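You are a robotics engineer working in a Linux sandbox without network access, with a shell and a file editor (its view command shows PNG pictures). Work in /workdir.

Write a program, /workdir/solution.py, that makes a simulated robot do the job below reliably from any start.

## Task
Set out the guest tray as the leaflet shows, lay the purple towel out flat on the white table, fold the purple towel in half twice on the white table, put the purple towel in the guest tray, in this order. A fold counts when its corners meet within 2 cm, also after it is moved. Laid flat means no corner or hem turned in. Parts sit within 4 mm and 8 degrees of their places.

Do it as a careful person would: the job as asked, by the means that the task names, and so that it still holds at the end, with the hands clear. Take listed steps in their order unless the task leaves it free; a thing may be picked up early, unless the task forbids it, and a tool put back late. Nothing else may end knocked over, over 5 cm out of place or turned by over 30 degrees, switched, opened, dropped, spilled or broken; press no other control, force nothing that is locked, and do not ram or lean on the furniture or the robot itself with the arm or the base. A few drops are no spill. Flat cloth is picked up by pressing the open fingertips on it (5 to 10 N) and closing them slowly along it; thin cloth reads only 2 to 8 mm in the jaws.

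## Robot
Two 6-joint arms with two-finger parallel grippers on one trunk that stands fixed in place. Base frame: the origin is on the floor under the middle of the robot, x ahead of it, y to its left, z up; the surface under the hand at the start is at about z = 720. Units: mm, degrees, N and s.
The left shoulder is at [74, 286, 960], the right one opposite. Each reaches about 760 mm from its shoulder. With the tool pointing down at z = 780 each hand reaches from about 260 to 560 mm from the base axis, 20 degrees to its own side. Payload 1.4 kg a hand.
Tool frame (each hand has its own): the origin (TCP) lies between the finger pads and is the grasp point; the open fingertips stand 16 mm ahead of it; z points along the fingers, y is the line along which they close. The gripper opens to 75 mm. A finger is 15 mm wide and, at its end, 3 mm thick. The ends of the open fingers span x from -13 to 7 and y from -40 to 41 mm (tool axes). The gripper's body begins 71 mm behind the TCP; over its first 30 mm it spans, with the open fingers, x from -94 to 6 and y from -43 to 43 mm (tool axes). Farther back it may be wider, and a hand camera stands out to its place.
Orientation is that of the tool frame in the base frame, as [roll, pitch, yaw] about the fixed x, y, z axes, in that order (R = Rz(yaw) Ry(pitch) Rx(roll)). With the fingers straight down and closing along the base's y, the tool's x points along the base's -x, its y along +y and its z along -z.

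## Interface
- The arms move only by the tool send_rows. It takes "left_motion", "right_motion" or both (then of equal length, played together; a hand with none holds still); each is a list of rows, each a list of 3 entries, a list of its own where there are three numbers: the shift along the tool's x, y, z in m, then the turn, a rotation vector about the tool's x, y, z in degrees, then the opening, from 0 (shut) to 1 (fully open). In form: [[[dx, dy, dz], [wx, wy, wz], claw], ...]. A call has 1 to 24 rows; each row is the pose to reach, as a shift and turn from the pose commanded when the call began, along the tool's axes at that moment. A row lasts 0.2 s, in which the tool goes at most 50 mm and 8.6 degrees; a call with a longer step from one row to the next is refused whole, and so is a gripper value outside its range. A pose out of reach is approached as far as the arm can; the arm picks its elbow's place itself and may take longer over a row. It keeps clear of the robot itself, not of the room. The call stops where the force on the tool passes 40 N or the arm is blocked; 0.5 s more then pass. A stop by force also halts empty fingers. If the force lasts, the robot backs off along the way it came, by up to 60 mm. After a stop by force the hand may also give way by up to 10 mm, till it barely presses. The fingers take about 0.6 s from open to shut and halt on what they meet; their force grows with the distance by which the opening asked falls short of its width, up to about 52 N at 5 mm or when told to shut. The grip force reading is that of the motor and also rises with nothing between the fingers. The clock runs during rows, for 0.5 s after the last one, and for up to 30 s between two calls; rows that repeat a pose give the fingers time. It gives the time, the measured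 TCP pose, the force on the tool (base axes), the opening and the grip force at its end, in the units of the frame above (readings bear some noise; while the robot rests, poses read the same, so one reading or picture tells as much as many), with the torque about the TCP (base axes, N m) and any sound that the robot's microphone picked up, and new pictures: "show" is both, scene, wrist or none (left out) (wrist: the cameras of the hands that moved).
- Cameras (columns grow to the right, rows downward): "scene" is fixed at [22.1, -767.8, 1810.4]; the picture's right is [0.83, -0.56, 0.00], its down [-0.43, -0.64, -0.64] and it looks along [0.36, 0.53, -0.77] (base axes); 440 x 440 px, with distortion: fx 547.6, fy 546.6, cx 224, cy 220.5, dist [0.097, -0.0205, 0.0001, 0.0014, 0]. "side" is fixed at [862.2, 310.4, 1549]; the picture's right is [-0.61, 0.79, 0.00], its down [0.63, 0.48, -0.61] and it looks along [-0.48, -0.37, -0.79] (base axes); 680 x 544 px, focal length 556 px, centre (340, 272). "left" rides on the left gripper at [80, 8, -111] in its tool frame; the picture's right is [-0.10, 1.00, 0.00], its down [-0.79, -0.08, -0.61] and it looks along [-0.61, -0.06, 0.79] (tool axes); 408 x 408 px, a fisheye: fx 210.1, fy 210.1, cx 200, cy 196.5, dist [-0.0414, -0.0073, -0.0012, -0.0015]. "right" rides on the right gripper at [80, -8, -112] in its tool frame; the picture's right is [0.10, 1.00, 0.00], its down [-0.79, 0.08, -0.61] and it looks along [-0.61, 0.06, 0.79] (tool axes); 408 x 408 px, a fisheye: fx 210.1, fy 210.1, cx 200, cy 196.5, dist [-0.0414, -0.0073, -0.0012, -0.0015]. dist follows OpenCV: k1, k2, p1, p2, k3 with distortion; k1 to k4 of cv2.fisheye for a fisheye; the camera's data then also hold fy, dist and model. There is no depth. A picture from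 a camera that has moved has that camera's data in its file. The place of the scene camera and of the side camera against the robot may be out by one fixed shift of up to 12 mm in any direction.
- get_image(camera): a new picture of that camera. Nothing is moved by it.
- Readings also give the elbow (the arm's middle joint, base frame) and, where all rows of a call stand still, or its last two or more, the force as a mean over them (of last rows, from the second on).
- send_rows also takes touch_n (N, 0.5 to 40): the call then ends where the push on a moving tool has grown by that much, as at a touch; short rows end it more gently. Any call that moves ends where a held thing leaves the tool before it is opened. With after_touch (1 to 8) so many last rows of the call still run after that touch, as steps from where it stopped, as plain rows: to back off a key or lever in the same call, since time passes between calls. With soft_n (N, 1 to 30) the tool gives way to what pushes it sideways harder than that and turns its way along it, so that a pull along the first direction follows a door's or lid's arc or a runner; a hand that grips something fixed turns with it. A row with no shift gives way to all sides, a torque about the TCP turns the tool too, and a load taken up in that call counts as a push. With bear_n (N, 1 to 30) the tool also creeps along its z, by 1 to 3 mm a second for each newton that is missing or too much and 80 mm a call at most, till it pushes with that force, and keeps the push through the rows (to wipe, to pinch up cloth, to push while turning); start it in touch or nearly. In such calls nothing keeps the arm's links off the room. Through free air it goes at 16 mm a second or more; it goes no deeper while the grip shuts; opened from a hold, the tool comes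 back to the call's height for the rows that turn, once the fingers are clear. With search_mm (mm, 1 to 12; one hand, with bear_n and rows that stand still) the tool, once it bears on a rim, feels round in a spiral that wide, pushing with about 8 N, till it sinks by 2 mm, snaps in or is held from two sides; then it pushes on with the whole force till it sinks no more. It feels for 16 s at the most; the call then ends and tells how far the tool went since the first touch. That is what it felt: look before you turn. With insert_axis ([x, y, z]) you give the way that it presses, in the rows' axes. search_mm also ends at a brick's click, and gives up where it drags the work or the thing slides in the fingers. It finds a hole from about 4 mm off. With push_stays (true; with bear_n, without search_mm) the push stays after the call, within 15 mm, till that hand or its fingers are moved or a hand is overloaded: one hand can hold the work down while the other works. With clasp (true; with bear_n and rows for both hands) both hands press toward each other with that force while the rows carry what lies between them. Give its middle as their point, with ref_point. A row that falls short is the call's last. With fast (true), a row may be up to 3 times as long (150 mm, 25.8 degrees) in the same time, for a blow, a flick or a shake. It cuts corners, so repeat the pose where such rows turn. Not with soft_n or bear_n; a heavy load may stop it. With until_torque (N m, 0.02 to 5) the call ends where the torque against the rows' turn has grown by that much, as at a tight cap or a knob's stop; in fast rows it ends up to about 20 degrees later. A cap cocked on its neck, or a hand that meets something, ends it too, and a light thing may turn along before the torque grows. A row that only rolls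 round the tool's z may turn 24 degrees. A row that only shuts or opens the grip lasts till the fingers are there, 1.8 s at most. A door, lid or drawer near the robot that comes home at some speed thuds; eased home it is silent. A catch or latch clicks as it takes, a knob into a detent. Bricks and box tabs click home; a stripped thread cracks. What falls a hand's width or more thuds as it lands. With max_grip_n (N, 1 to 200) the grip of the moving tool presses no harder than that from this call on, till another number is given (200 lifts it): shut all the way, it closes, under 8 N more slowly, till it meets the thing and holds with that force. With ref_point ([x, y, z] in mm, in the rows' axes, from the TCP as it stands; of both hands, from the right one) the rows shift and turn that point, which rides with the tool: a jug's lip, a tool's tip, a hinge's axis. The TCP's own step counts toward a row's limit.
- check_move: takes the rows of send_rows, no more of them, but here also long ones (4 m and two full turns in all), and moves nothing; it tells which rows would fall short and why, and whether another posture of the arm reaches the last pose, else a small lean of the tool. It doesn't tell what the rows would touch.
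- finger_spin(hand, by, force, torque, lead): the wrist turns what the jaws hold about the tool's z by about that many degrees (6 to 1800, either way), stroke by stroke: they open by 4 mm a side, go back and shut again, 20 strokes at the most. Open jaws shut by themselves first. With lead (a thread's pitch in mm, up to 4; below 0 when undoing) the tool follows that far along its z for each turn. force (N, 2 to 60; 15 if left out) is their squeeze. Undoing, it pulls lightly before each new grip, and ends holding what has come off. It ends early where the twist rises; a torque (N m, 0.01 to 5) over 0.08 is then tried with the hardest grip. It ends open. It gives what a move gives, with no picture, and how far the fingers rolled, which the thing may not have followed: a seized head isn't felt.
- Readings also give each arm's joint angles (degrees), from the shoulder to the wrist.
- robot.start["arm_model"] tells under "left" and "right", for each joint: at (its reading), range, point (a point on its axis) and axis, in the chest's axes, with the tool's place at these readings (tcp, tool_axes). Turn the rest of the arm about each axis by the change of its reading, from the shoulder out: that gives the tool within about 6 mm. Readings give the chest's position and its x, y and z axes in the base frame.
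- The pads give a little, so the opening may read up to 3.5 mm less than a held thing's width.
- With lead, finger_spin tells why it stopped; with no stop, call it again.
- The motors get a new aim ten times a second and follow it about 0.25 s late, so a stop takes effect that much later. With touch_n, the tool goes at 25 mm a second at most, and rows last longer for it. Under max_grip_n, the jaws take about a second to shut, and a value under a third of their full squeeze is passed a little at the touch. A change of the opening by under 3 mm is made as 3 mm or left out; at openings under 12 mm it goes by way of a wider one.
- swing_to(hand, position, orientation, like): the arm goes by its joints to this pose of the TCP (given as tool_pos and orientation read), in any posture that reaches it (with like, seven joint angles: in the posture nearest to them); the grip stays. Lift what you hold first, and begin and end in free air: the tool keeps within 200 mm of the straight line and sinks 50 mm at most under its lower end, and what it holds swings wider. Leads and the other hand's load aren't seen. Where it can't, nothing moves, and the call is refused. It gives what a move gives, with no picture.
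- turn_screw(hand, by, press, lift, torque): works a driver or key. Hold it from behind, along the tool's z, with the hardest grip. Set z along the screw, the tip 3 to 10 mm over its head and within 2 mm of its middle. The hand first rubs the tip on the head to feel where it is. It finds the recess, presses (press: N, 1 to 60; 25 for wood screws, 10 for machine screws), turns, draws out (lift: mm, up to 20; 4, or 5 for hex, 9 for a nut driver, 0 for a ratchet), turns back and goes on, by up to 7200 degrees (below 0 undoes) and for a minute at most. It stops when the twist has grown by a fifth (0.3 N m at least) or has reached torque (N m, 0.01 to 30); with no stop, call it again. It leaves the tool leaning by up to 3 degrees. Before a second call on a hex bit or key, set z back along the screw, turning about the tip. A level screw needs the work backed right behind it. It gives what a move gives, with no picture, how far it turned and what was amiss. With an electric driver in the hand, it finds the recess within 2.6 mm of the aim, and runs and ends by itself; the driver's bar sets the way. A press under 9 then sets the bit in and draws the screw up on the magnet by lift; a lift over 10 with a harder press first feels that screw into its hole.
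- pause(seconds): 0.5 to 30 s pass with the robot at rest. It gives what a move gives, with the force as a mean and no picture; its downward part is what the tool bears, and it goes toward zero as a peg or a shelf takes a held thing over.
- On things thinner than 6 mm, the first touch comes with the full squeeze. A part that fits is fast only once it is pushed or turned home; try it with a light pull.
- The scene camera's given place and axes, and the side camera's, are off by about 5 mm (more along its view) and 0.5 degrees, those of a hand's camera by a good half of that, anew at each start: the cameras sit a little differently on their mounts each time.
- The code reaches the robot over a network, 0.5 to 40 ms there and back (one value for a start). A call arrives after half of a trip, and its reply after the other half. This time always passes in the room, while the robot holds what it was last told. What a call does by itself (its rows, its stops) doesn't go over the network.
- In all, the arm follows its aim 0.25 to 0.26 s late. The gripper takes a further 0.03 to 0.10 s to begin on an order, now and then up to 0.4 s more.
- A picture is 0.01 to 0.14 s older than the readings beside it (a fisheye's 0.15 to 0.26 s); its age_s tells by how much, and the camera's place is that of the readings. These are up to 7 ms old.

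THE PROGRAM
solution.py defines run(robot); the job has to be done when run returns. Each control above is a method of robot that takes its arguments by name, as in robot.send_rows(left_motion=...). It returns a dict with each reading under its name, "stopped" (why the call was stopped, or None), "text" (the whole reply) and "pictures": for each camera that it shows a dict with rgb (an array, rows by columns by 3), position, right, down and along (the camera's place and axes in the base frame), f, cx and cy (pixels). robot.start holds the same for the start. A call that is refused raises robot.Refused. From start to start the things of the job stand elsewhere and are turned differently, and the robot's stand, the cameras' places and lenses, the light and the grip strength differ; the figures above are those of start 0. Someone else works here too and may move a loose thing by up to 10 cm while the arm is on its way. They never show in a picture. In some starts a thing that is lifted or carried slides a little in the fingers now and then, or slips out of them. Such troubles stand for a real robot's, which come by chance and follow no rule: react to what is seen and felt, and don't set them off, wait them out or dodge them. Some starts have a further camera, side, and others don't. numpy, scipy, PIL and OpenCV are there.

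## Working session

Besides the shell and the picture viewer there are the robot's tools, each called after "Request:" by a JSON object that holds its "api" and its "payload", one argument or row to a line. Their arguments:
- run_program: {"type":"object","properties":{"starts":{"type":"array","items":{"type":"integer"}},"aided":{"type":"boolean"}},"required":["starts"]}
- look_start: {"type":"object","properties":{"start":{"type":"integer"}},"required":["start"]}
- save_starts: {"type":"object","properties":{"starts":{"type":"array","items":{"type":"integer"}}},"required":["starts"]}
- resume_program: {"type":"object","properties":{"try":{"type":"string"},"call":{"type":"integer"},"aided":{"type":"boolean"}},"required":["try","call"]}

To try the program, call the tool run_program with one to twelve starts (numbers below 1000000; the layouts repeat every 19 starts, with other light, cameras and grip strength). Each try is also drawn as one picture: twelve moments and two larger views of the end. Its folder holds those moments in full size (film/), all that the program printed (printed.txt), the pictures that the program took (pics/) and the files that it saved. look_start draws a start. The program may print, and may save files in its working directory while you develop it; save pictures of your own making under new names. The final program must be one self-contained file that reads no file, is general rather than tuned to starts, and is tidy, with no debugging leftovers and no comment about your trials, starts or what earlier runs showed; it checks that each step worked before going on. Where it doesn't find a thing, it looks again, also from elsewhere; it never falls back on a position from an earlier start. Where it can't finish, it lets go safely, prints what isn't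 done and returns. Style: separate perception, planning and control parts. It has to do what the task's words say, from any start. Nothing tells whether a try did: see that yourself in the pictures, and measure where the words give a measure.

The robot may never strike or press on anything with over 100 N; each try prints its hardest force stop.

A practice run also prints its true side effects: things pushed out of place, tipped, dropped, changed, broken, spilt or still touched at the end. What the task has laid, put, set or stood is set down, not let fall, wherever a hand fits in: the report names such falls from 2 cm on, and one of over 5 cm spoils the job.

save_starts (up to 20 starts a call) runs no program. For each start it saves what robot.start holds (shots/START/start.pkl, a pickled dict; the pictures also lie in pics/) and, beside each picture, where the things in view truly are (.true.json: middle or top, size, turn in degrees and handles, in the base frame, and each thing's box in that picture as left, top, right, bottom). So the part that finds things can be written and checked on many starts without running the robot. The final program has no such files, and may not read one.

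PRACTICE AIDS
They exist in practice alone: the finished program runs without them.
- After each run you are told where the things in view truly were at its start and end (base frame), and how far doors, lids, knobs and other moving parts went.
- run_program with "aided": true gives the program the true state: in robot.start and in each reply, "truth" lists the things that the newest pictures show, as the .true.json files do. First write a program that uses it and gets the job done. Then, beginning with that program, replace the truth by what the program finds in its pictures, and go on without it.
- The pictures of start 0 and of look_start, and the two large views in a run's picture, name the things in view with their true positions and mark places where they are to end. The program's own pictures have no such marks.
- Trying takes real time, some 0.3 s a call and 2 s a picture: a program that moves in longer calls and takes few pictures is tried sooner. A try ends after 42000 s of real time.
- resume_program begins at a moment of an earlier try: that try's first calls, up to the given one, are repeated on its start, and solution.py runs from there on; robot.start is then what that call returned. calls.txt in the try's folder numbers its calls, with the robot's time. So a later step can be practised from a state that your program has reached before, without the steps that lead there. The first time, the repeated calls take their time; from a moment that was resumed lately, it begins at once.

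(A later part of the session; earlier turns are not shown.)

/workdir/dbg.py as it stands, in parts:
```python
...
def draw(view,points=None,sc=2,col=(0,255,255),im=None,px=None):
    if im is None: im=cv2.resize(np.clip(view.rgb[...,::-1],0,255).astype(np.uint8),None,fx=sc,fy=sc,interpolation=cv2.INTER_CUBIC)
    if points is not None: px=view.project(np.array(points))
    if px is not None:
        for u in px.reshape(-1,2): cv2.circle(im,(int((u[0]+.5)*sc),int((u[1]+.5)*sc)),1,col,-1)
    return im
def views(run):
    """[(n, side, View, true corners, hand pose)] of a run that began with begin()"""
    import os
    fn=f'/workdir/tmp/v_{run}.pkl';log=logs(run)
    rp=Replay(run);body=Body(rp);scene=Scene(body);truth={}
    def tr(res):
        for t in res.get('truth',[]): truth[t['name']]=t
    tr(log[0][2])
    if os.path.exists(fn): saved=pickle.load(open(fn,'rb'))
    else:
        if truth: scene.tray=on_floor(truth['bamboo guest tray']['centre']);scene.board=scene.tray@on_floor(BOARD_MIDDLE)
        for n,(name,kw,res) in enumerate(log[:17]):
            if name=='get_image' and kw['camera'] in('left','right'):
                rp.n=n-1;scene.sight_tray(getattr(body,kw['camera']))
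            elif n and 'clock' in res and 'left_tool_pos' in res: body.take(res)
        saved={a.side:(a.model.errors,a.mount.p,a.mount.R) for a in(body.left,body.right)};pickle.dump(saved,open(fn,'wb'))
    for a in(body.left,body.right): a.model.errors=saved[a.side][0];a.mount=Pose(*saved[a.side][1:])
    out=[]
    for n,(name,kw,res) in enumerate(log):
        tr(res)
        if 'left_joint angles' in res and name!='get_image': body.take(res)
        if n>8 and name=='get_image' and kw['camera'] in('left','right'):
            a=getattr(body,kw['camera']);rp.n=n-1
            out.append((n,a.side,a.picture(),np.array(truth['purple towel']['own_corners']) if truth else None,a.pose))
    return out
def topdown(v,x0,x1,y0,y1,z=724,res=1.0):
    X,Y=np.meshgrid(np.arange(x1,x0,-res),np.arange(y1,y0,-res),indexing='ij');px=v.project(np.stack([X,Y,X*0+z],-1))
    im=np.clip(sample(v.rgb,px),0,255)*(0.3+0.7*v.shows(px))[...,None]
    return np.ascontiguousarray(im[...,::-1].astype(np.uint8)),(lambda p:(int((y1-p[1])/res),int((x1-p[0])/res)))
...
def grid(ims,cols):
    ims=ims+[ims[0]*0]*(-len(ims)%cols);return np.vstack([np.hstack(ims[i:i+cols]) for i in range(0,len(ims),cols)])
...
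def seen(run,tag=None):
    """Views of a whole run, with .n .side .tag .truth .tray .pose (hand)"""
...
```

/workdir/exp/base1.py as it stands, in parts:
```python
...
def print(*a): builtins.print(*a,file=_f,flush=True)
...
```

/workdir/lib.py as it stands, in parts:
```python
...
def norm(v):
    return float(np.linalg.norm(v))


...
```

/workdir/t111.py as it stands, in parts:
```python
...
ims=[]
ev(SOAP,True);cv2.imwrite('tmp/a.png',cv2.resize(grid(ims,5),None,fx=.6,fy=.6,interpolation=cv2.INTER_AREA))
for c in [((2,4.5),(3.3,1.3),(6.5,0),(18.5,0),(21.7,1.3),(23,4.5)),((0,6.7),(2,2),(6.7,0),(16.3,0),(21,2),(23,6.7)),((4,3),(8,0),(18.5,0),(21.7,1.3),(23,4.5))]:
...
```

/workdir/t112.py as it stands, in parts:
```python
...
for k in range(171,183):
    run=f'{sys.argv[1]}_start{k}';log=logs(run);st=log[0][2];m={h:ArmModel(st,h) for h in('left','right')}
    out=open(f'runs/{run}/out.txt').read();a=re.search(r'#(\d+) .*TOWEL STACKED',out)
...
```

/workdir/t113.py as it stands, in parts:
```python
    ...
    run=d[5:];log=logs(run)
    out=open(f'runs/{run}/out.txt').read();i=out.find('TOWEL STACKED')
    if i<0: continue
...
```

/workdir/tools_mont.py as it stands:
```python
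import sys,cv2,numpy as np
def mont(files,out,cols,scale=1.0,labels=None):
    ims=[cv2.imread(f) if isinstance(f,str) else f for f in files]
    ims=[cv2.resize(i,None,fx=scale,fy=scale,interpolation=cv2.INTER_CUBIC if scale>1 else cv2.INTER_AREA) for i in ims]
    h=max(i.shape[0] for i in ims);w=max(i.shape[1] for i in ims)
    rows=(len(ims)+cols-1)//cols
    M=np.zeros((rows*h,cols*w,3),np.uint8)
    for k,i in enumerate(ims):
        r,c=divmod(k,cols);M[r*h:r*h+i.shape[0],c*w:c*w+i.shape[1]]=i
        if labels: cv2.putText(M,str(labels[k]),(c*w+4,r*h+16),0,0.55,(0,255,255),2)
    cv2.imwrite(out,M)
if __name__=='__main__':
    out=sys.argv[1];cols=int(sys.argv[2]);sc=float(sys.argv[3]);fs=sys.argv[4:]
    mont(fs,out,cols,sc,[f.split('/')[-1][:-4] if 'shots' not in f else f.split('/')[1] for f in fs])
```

```bash
cd /workdir; cat t45.py; cat t98.py; python t98.py 046; python t45.py 045 | cut -c1-100
```

```text
import sys,re,glob,numpy as np
def f(D): return str(np.round(D).astype(int).tolist()).replace(' ','').replace('],[','|').replace('[[','[').replace(']]',']')
rows=[];show=sys.argv[2].split(',') if len(sys.argv)>2 else ['FOLD2','STACKED','END']
for fn in glob.glob(f'runs/{sys.argv[1]}_start*/out.txt'):
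    o=[fn.split('start')[1][:-8].rjust(3)];W=[]
    for l in open(fn):
        if 'CRASH' in l or 'STOPPED' in l: o.append(l[-40:].strip())
        if ' pinched ' in l: W.append('/'.join(re.findall(r'\] (\S+) \|',l)))
        m=re.search(r'TOWEL (\w+) (\[\[.*?\]\])',l)
        if not m: continue
        C=np.array(eval(m[2]),float)
        if m[1]=='FOLD1':
            v=(C[1]-C[0])[:2];v/=np.linalg.norm(v);A=np.array([[v[1],-v[0],0],[v[0],v[1],0],[0,0,1]]).T
            o.append('w'+','.join(W)+' 1:'+f(np.array([C[2]-C[1],C[3]-C[0]])@A));W=[]
        elif m[1] in show:
            D=C[[1,2,3,0]]-C[1]
            D=D if m[1]!='FOLD2' else np.c_[-D[:,1],D[:,0],D[:,2]]
            H=np.linalg.norm(D[:,None,:2]-D[None,:,:2],axis=2)
            o.append(('w'+','.join(W)+' ')*bool(W)+m[1][0]+f(D[1:])+f'={H.max():.0f}');W=[]
    rows.append(' '.join(o))
print('(u hemward, v outward, z) bottom to top');print(*sorted(rows),sep='\n')
import sys,re,glob,numpy as np
for run in sys.argv[1:]:
  for fn in sorted(glob.glob(f'runs/{run}_start*/out.txt')):
    L=open(fn).read().split('\n')
    try: a=next(i for i,l in enumerate(L) if 'TOWEL FLAT' in l);b=next(i for i,l in enumerate(L) if 'TOWEL FOLD1' in l)
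    except StopIteration: continue
    fr=next((l[6:] for l in L if l.startswith('frame')),'');S=L[a:b];low=next(i for i,l in enumerate(S) if ' low ' in l)
    G=[l for l in S[:low] if ' goal ' in l][-2:];H=np.array(eval(G[1].split('TRUE ')[1].split(' ')[0]),float);F=np.array(eval(re.search(r'(\[\[.*?\]\])',L[b])[1]),float)
    v=(F[1]-F[0])[:2];v/=np.linalg.norm(v);u=np.array([v[1],-v[0]]);g=[np.array(eval(re.findall(r'(\[-?\d+,-?\d+\])',l)[1])) if len(re.findall(r'(\[-?\d+,-?\d+\])',l.split('TRUE')[0]))>1 else np.zeros(2)*np.nan for l in G]
    c=[l for l in S if ' corner ' in l][:2];C=np.array(eval(c[0].split('TRUE ')[1].split(' ')[0]),float);cs=[np.array(eval(re.findall(r'(\[-?\d+,-?\d+\])',l.split('TRUE')[0])[-1])) for l in c]
    tz=[l.split()[5] for l in S if ' touch ' in l];w=re.findall(r'\] (\S+) \|',[l for l in S if 'pinched' in l][-1])
    print(fn.split('start')[1][:-8],'cornerErr R',(cs[0]-C[3,:2]).astype(int),'L',(cs[1]-C[2,:2]).astype(int),'goalErr R',g[0]-H[0,:2],'L',g[1]-H[1,:2],'tz',tz,'w',w,'| R hover %d fin %d | L hover %d fin %d'%((H[3]-H[0])[:2]@v,(F[3]-F[0])[:2]@v,(H[2]-H[1])[:2]@v,(F[2]-F[1])[:2]@v),'hd %d'%np.degrees(np.arctan2(u[1],u[0])),fr)
171 cornerErr R [6 6] L [ 2 -3] goalErr R [7. 0.] L [ -1. -10.] tz ['729.3', '723.2'] w ['7.8', '8.2'] | R hover 13 fin 4 | L hover -12 fin -12 hd 3 [ 8.2 -4.1  0. ] 0.0
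172 cornerErr R [5 4] L [3 0] goalErr R [ 4. -4.] L [-1. -6.] tz ['725.8', '722.6'] w ['8.6', '3.0'] | R hover 9 fin 6 | L hover -15 fin 0 hd 1 [-10.9  -4.1   0. ] 0.0
173 cornerErr R [7 5] L [6 1] goalErr R [ 5. -2.] L [-2. -3.] tz ['728.1', '718.0'] w ['4.1', '2.9'] | R hover 16 fin 12 | L hover -15 fin -5 hd 1 [-10.5  -2.    0. ] 0.0
174 cornerErr R [6 5] L [4 1] goalErr R [ 3. -1.] L [-2.  1.] tz ['727.4', '722.7'] w ['4.1', '3.5'] | R hover 13 fin 10 | L hover -4 fin -3 hd -2 [9.4 0.2 0. ] 0.0
175 cornerErr R [4 7] L [4 1] goalErr R [2. 0.] L [-1. -2.] tz ['728.6', '722.7'] w ['3.9', '6.6'] | R hover 20 fin 8 | L hover -9 fin 0 hd 1 [ 5.6 -2.7  0. ] 0.0
176 cornerErr R [6 4] L [-4  4] goalErr R [ 4. -1.] L [-4.  0.] tz ['724.4', '725.7'] w ['6.4', '2.6'] | R hover 11 fin 6 | L hover -13 fin -5 hd 1 [0.5 1.1 0. ] 0.0
177 cornerErr R [4 6] L [6 1] goalErr R [5. 1.] L [-2. -5.] tz ['727.0', '720.8'] w ['7.4', '6.2'] | R hover 14 fin 6 | L hover -10 fin 0 hd 1 [ 6.1 -2.8  0. ] 0.0
178 cornerErr R [4 4] L [6 3] goalErr R [ 4. -4.] L [-1. -4.] tz ['724.3', '721.8'] w ['4.0', '2.8'] | R hover 13 fin 5 | L hover -15 fin -1 hd 1 [0.7 0.3 0. ] 0.0
179 cornerErr R [5 4] L [2 6] goalErr R [ 4. -3.] L [-1.  2.] tz ['725.8', '721.8'] w ['4.0', '3.2'] | R hover 10 fin 5 | L hover -12 fin -3 hd 2 [-9.9 -3.4  0. ] 0.0
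180 cornerErr R [6 2] L [-1  0] goalErr R [9. 1.] L [-2. -2.] tz ['726.1', '725.2'] w ['4.0', '3.0'] | R hover 23 fin 2 | L hover -9 fin -1 hd 5 [-0.3 -1.5  0. ] 0.0
181 cornerErr R [8 5] L [5 3] goalErr R [ 8. -3.] L [1. 2.] tz ['723.7', '723.5'] w ['3.8', '5.8'] | R hover 13 fin 6 | L hover -16 fin -1 hd 1 [ 7.4 -6.4  0. ] 0.0
182 cornerErr R [6 3] L [4 1] goalErr R [3. 0.] L [-2. -2.] tz ['726.6', '721.0'] w ['4.2', '7.0'] | R hover 13 fin 8 | L hover -17 fin -4 hd 0 [15.1 -0.9  0. ] 0.0
(u hemward, v outward, z) bottom to top
171 w3.7/3.1 1:[6,-9,5|9,34,10] w7.5/7.8 F[3,-1,6|5,-8,13|7,-9,18]=11 S[2,0,6|6,-5,13|9,-3,18]=9 y t
172 w3.8/3.0 1:[-1,0,6|1,27,13] w6.9/9.3 F[-4,7,5|6,-16,12|5,-13,23]=25 S[-3,9,5|-1,-16,12|0,-13,22]
173 w4.2/8.7 1:[3,-12,5|1,29,12] w8.7/8.2 F[1,-7,5|-5,7,8|-1,-4,19]=15 S[0,-7,5|-3,9,8|-1,-4,17]=16 
174 w8.0/2.9 1:[-2,-8,6|6,34,14] w5.8/9.0 F[-2,-3,6|3,-17,25|5,-4,30]=17 S[-3,-2,5|3,0,11|6,-3,15]=9
175 w7.2/7.2 1:[1,-11,6|4,31,14] w8.7/10.5 F[-2,-5,6|1,-20,11|0,-13,15]=20 S[-4,-4,6|-1,-20,10|1,-11
176 w5.8/3.8 1:[-35,-13,33|-12,29,21] w6.1/7.5,6.1 F[-51,0,21|2,-9,13|10,-22,13]=65 S[-52,9,17|-1,-7
177 w8.3/2.9 1:[0,-8,6|8,38,13] w8.6/10.6 F[-2,-2,6|-1,-27,10|5,-12,15]=27 S[-4,-1,6|-5,-27,9|3,-11,
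178 w6.2/5.6 1:[1,-5,6|-2,25,10] w8.4/8.6 F[-3,5,5|-2,-4,13|1,0,24]=9 S[-5,5,4|-2,-3,13|0,3,27]=9 y 
179 w7.2/6.8 1:[1,-10,6|4,32,13] w6.8/8.3 F[-3,-1,5|4,6,10|8,-4,14]=11 S[-4,-1,5|3,6,10|7,-2,14]=11 
180 w6.8/6.4 1:[2,-6,5|9,40,10] w7.7/8.6 F[1,-1,6|-2,10,12|5,-6,15]=17 S[0,-1,6|-5,9,13|4,0,17]=13 y
181 reach,approached as far as the arm can)
182 w8.3/3.2 1:[1,-9,6|0,31,12] w8.6/8.3 F[-2,-1,6|2,3,19|10,-8,17]=14 S[-4,-1,6|-3,5,17|6,1,17]=10 
```

```bash
cd /workdir && cat > t115.py <<'E'
import sys,re,glob,numpy as np
np.set_printoptions(precision=1,suppress=True,linewidth=200)
def vecs(l): return [np.array(eval(x),float) for x in re.findall(r'(?<![\[,])\[-?\d+,-?\d+(?:,-?\d+)?\]',l)]
R=[]
for run in sys.argv[1:]:
  for fn in sorted(glob.glob(f'runs/{run}_start*/out.txt')):
    L=open(fn).read().split('\n')
    try: a=next(i for i,l in enumerate(L) if 'TOWEL TURNED' in l);b=next(i for i,l in enumerate(L) if 'TOWEL FOLD2' in l)
    except StopIteration: continue
    S=L[a:b];T=np.array(eval(re.search(r'(\[\[.*?\]\])',L[a])[1]),float);F=np.array(eval(re.search(r'(\[\[.*?\]\])',L[b])[1]),float)
    if sum('pinched' in l for l in S)!=1: continue
    way=(T[1]-T[0])[:2];way/=np.linalg.norm(way);ip=next(i for i,l in enumerate(S) if 'pinched' in l)
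    p0=vecs(S[ip-1]);p1=vecs(S[ip]);w=float(re.findall(r'\] (\S+) \|',S[ip])[0])
    G=[np.array(eval(l.split('TRUE ')[1].split(' ')[0]),float) for l in S if ' goal ' in l and 'TRUE' in l]
    b0=(T[3]-T[0])[:2]@way;v=F[:,0]-F[1,0]
    row=[b0,(p0[0][:2]-T[0,:2])@way+31,(p1[0]-p0[0])[:2]@way,p0[0][2],p1[0][2],p0[1][2],w,v[3]-v[0],v[3],v[0],F[3,2]-F[1,2],F[0,2]-F[1,2]]
    R.append(row);print(fn[5:8],fn.split('start')[1][:-8],'b %.0f bite %.0f travel %.0f z %.0f>%.0f F %.0f w %.1f | c3-c0 %.0f c3 %.0f c0 %.0f z %.0f %.0f'%tuple(row),'| raised',(G[0][3]-G[0][0]),'hover',(G[-1][3]-G[-1][0]),G[-1][0]-G[-1][1])
E
python t115.py 045 046 041
```

```text
045 171 b 31 bite 45 travel 13 z 732>731 F 9 w 7.5 | c3-c0 1 c3 -8 c0 -9 z 13 18 | raised [  6. -14.  -2.] hover [  6. -14.  -3.] [-82.  16.  79.]
045 172 b 26 bite 40 travel 13 z 729>727 F 12 w 6.9 | c3-c0 -3 c3 -16 c0 -13 z 12 23 | raised [ 6. -3. 16.] hover [ 7. -1. 15.] [-93. -14.  60.]
045 173 b 28 bite 40 travel 14 z 730>729 F 11 w 8.7 | c3-c0 11 c3 7 c0 -4 z 8 19 | raised [ 3. -4.  5.] hover [ 2. -4.  5.] [-82.  22.  74.]
045 174 b 33 bite 41 travel 14 z 729>729 F 10 w 5.8 | c3-c0 -13 c3 -17 c0 -4 z 25 30 | raised [ -4. -21.   1.] hover [ -5. -21.   0.] [-82.  32.  74.]
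045 175 b 32 bite 39 travel 13 z 730>729 F 13 w 8.7 | c3-c0 -7 c3 -20 c0 -13 z 11 15 | raised [  8. -24.  -2.] hover [  7. -24.  -3.] [-74.  32.  74.]
045 177 b 36 bite 40 travel 14 z 730>728 F 12 w 8.6 | c3-c0 -15 c3 -27 c0 -12 z 10 15 | raised [18. -3. -9.] hover [ 12.  -8. -12.] [-71.  17.  75.]
045 178 b 23 bite 40 travel 13 z 727>726 F 13 w 8.4 | c3-c0 -4 c3 -4 c0 0 z 13 24 | raised [ 8.  0. 14.] hover [ 6. -2. 15.] [-84.   5.  66.]
045 179 b 32 bite 39 travel 14 z 728>727 F 11 w 6.8 | c3-c0 10 c3 6 c0 -4 z 10 14 | raised [ -1. -26.   3.] hover [ -3. -25.   3.] [-76.  40.  72.]
045 180 b 35 bite 43 travel 10 z 730>729 F 7 w 7.7 | c3-c0 16 c3 10 c0 -6 z 12 15 | raised [ -4. -23.   0.] hover [ -5. -22.  -5.] [-81.  27.  78.]
045 182 b 29 bite 39 travel 14 z 728>728 F 14 w 8.6 | c3-c0 11 c3 3 c0 -8 z 19 17 | raised [  1. -13.  -2.] hover [  0. -13.  -3.] [-75.  23.  81.]
046 171 b 4 bite 42 travel 11 z 732>730 F 11 w 11.2 | c3-c0 17 c3 2 c0 -15 z 18 23 | raised [ 0. -3. 12.] hover [ 0. -4. 13.] [-95.  13.  66.]
046 172 b 6 bite 40 travel 10 z 730>727 F 11 w 7.8 | c3-c0 15 c3 5 c0 -10 z 11 24 | raised [ 7. -5. 31.] hover [ 7. -5. 31.] [-84.   5.  64.]
046 173 b 10 bite 39 travel 15 z 729>728 F 12 w 8.3 | c3-c0 21 c3 21 c0 0 z 8 20 | raised [ 3. 15. 20.] hover [ 4. 15. 20.] [-83.   5.  68.]
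046 174 b 9 bite 41 travel 15 z 730>729 F 12 w 8.5 | c3-c0 27 c3 24 c0 -3 z 10 22 | raised [ 5. 19. 22.] hover [ 5. 17. 21.] [-80.   7.  65.]
046 175 b 8 bite 39 travel 12 z 730>729 F 11 w 7.8 | c3-c0 15 c3 6 c0 -9 z 11 24 | raised [ 5.  2. 30.] hover [ 5.  1. 31.] [-82.  12.  60.]
046 176 b 7 bite 41 travel 15 z 727>727 F 15 w 7.5 | c3-c0 13 c3 4 c0 -9 z 11 24 | raised [ 4.  4. 32.] hover [ 5.  2. 31.] [-83.  13.  56.]
046 177 b 6 bite 38 travel 14 z 730>728 F 10 w 8.2 | c3-c0 8 c3 1 c0 -7 z 11 23 | raised [ 6.  1. 32.] hover [ 6.  1. 32.] [-81.  13.  59.]
046 178 b 4 bite 39 travel 10 z 728>727 F 10 w 6.6 | c3-c0 13 c3 9 c0 -4 z 12 25 | raised [ 3.  1. 32.] hover [ 1. -3. 32.] [-81.  18.  67.]
046 179 b 5 bite 36 travel 16 z 728>727 F 12 w 6.1 | c3-c0 30 c3 29 c0 -1 z 5 20 | raised [ 1.  6. 13.] hover [ 1.  5. 12.] [-76.  16.  77.]
046 180 b 4 bite 40 travel 13 z 729>727 F 10 w 6.3 | c3-c0 18 c3 10 c0 -8 z 15 26 | raised [ 3. -3. 32.] hover [ 1. -4. 31.] [-88.  11.  61.]
046 182 b 8 bite 39 travel 16 z 729>728 F 11 w 8.6 | c3-c0 17 c3 4 c0 -13 z 12 27 | raised [ 2.  6. 17.] hover [ 2.  5. 16.] [-82.  19.  71.]
041 152 b 25 bite 45 travel 14 z 725>725 F 12 w 8.6 | c3-c0 6 c3 4 c0 -2 z 12 24 | raised [ 9.  1. 16.] hover [ 8. -1. 16.] [-39.   9.  29.]
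041 153 b 21 bite 40 travel 18 z 724>725 F 14 w 8.7 | c3-c0 3 c3 6 c0 3 z 11 23 | raised [10.  1. 14.] hover [ 9.  0. 14.] [-38.  -6.  31.]
041 156 b 24 bite 39 travel 17 z 726>726 F 10 w 8.1 | c3-c0 -6 c3 -6 c0 0 z 12 23 | raised [17. -1.  6.] hover [17. -3.  5.] [-48.  13.  34.]
041 159 b 23 bite 42 travel 15 z 724>725 F 12 w 9.0 | c3-c0 -1 c3 5 c0 6 z 14 22 | raised [21.  0. 13.] hover [22. -5. 14.] [-44.   7.  21.]
041 162 b 28 bite 40 travel 23 z 724>725 F 15 w 6.2 | c3-c0 -9 c3 -12 c0 -3 z 11 27 | raised [15.  2. 14.] hover [14. -3. 11.] [-43.   9.  24.]
041 167 b 33 bite 42 travel 17 z 724>725 F 11 w 7.4 | c3-c0 -2 c3 9 c0 11 z 9 16 | raised [ -2. -20.   0.] hover [ -6. -19.  -1.] [-30.  37.  39.]
041 168 b 22 bite 45 travel 16 z 724>724 F 14 w 6.2 | c3-c0 6 c3 8 c0 2 z 12 27 | raised [ 3. -2. 11.] hover [ 1. -4. 11.] [-34.  25.  27.]
041 169 b 27 bite 43 travel 21 z 724>724 F 16 w 6.4 | c3-c0 -3 c3 -13 c0 -10 z 11 27 | raised [ 6.  0. 12.] hover [ 6. -2. 12.] [-50.  11.  27.]
```

```bash
cd /workdir && cat > t116.py <<'E'
from dbg import *
import sys,re
ims=[]
for k in sys.argv[2:]:
    run=f'{sys.argv[1]}_start{k}';out=open(f'runs/{run}/out.txt').read()
    a=int(re.search(r'#(\d+) .*TOWEL TURNED',out)[1]);b=int(re.search(r'#(\d+) .*TOWEL FOLD2',out)[1])
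    V=[v for v in seen(run) if a<v.n<=b];R=[v for v in V if v.side=='right']
    for v in R[:3]:
        im=draw(v,sc=2)[200:640,190:630].copy();cv2.putText(im,f'{k} {v.n}',(5,20),0,.7,(0,255,255),2);ims.append(im)
    v=V[-1];C=np.array(v.truth['purple towel']['own_corners']);c=C.mean(0)
    im,f=topdown(v,c[0]+50,c[0]-170,c[1]-70,c[1]+150,z=735,res=.5)
    for i,p in enumerate(C): cv2.putText(im,str(i),f(p),0,.5,(0,255,255),1)
    ims.append(im)
cv2.imwrite('tmp/a.png',np.clip(grid(ims,4)*1.25,0,255).astype(np.uint8))
E
python t116.py 046 174 179 175 176
```

```text
Traceback (most recent call last):
  File "/workdir/t116.py", line 12, in <module>
    for i,p in enumerate(C): cv2.putText(im,str(i),f(p),0,.5,(0,255,255),1)
                             ~~~~~~~~~~~^^^^^^^^^^^^^^^^^^^^^^^^^^^^^^^^^^^
cv2.error: OpenCV(4.12.0) :-1: error: (-5:Bad argument) in function 'putText'
> Overload resolution failed:
>  - Layout of the output array img is incompatible with cv::Mat
>  - Expected Ptr<cv::UMat> for argument 'img'
```

View /workdir/tmp/a.png

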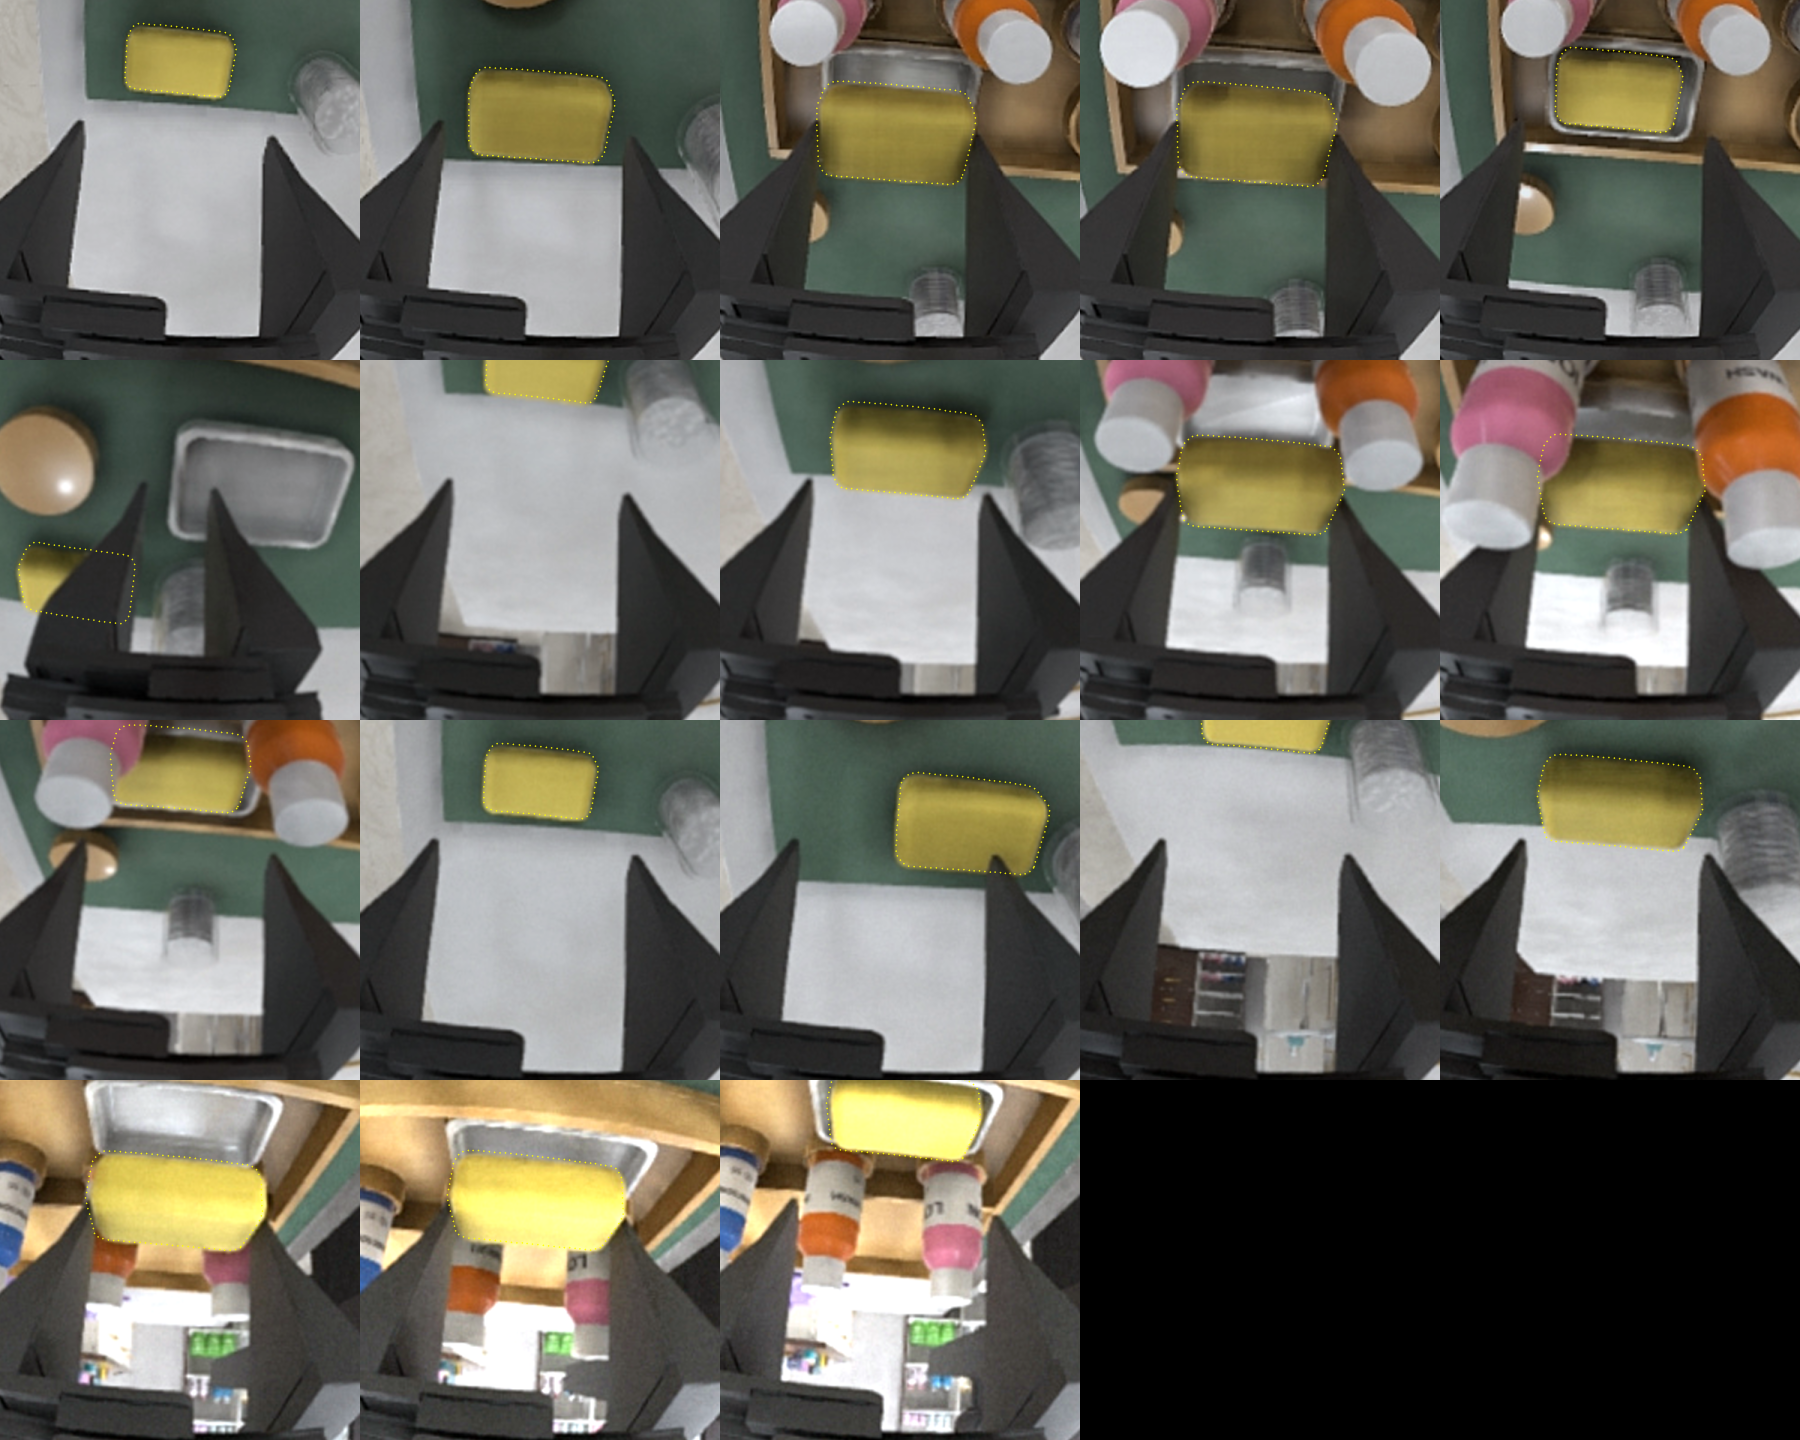

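```bash
cd /workdir && sed -i 's/c\[0\]+50,c\[0\]-170/c[0]-170,c[0]+50/' t116.py && sed -i 's/np.clip(grid(ims,4)\*1.25,0,255).astype(np.uint8)/cv2.resize(np.clip(grid([cv2.resize(i,(440,440)) for i in ims],4)*1.25,0,255).astype(np.uint8),None,fx=.8,fy=.8,interpolation=cv2.INTER_AREA)/' t116.py && python t116.py 046 174 179 175 176 && echo ok
```

```text
ok
```

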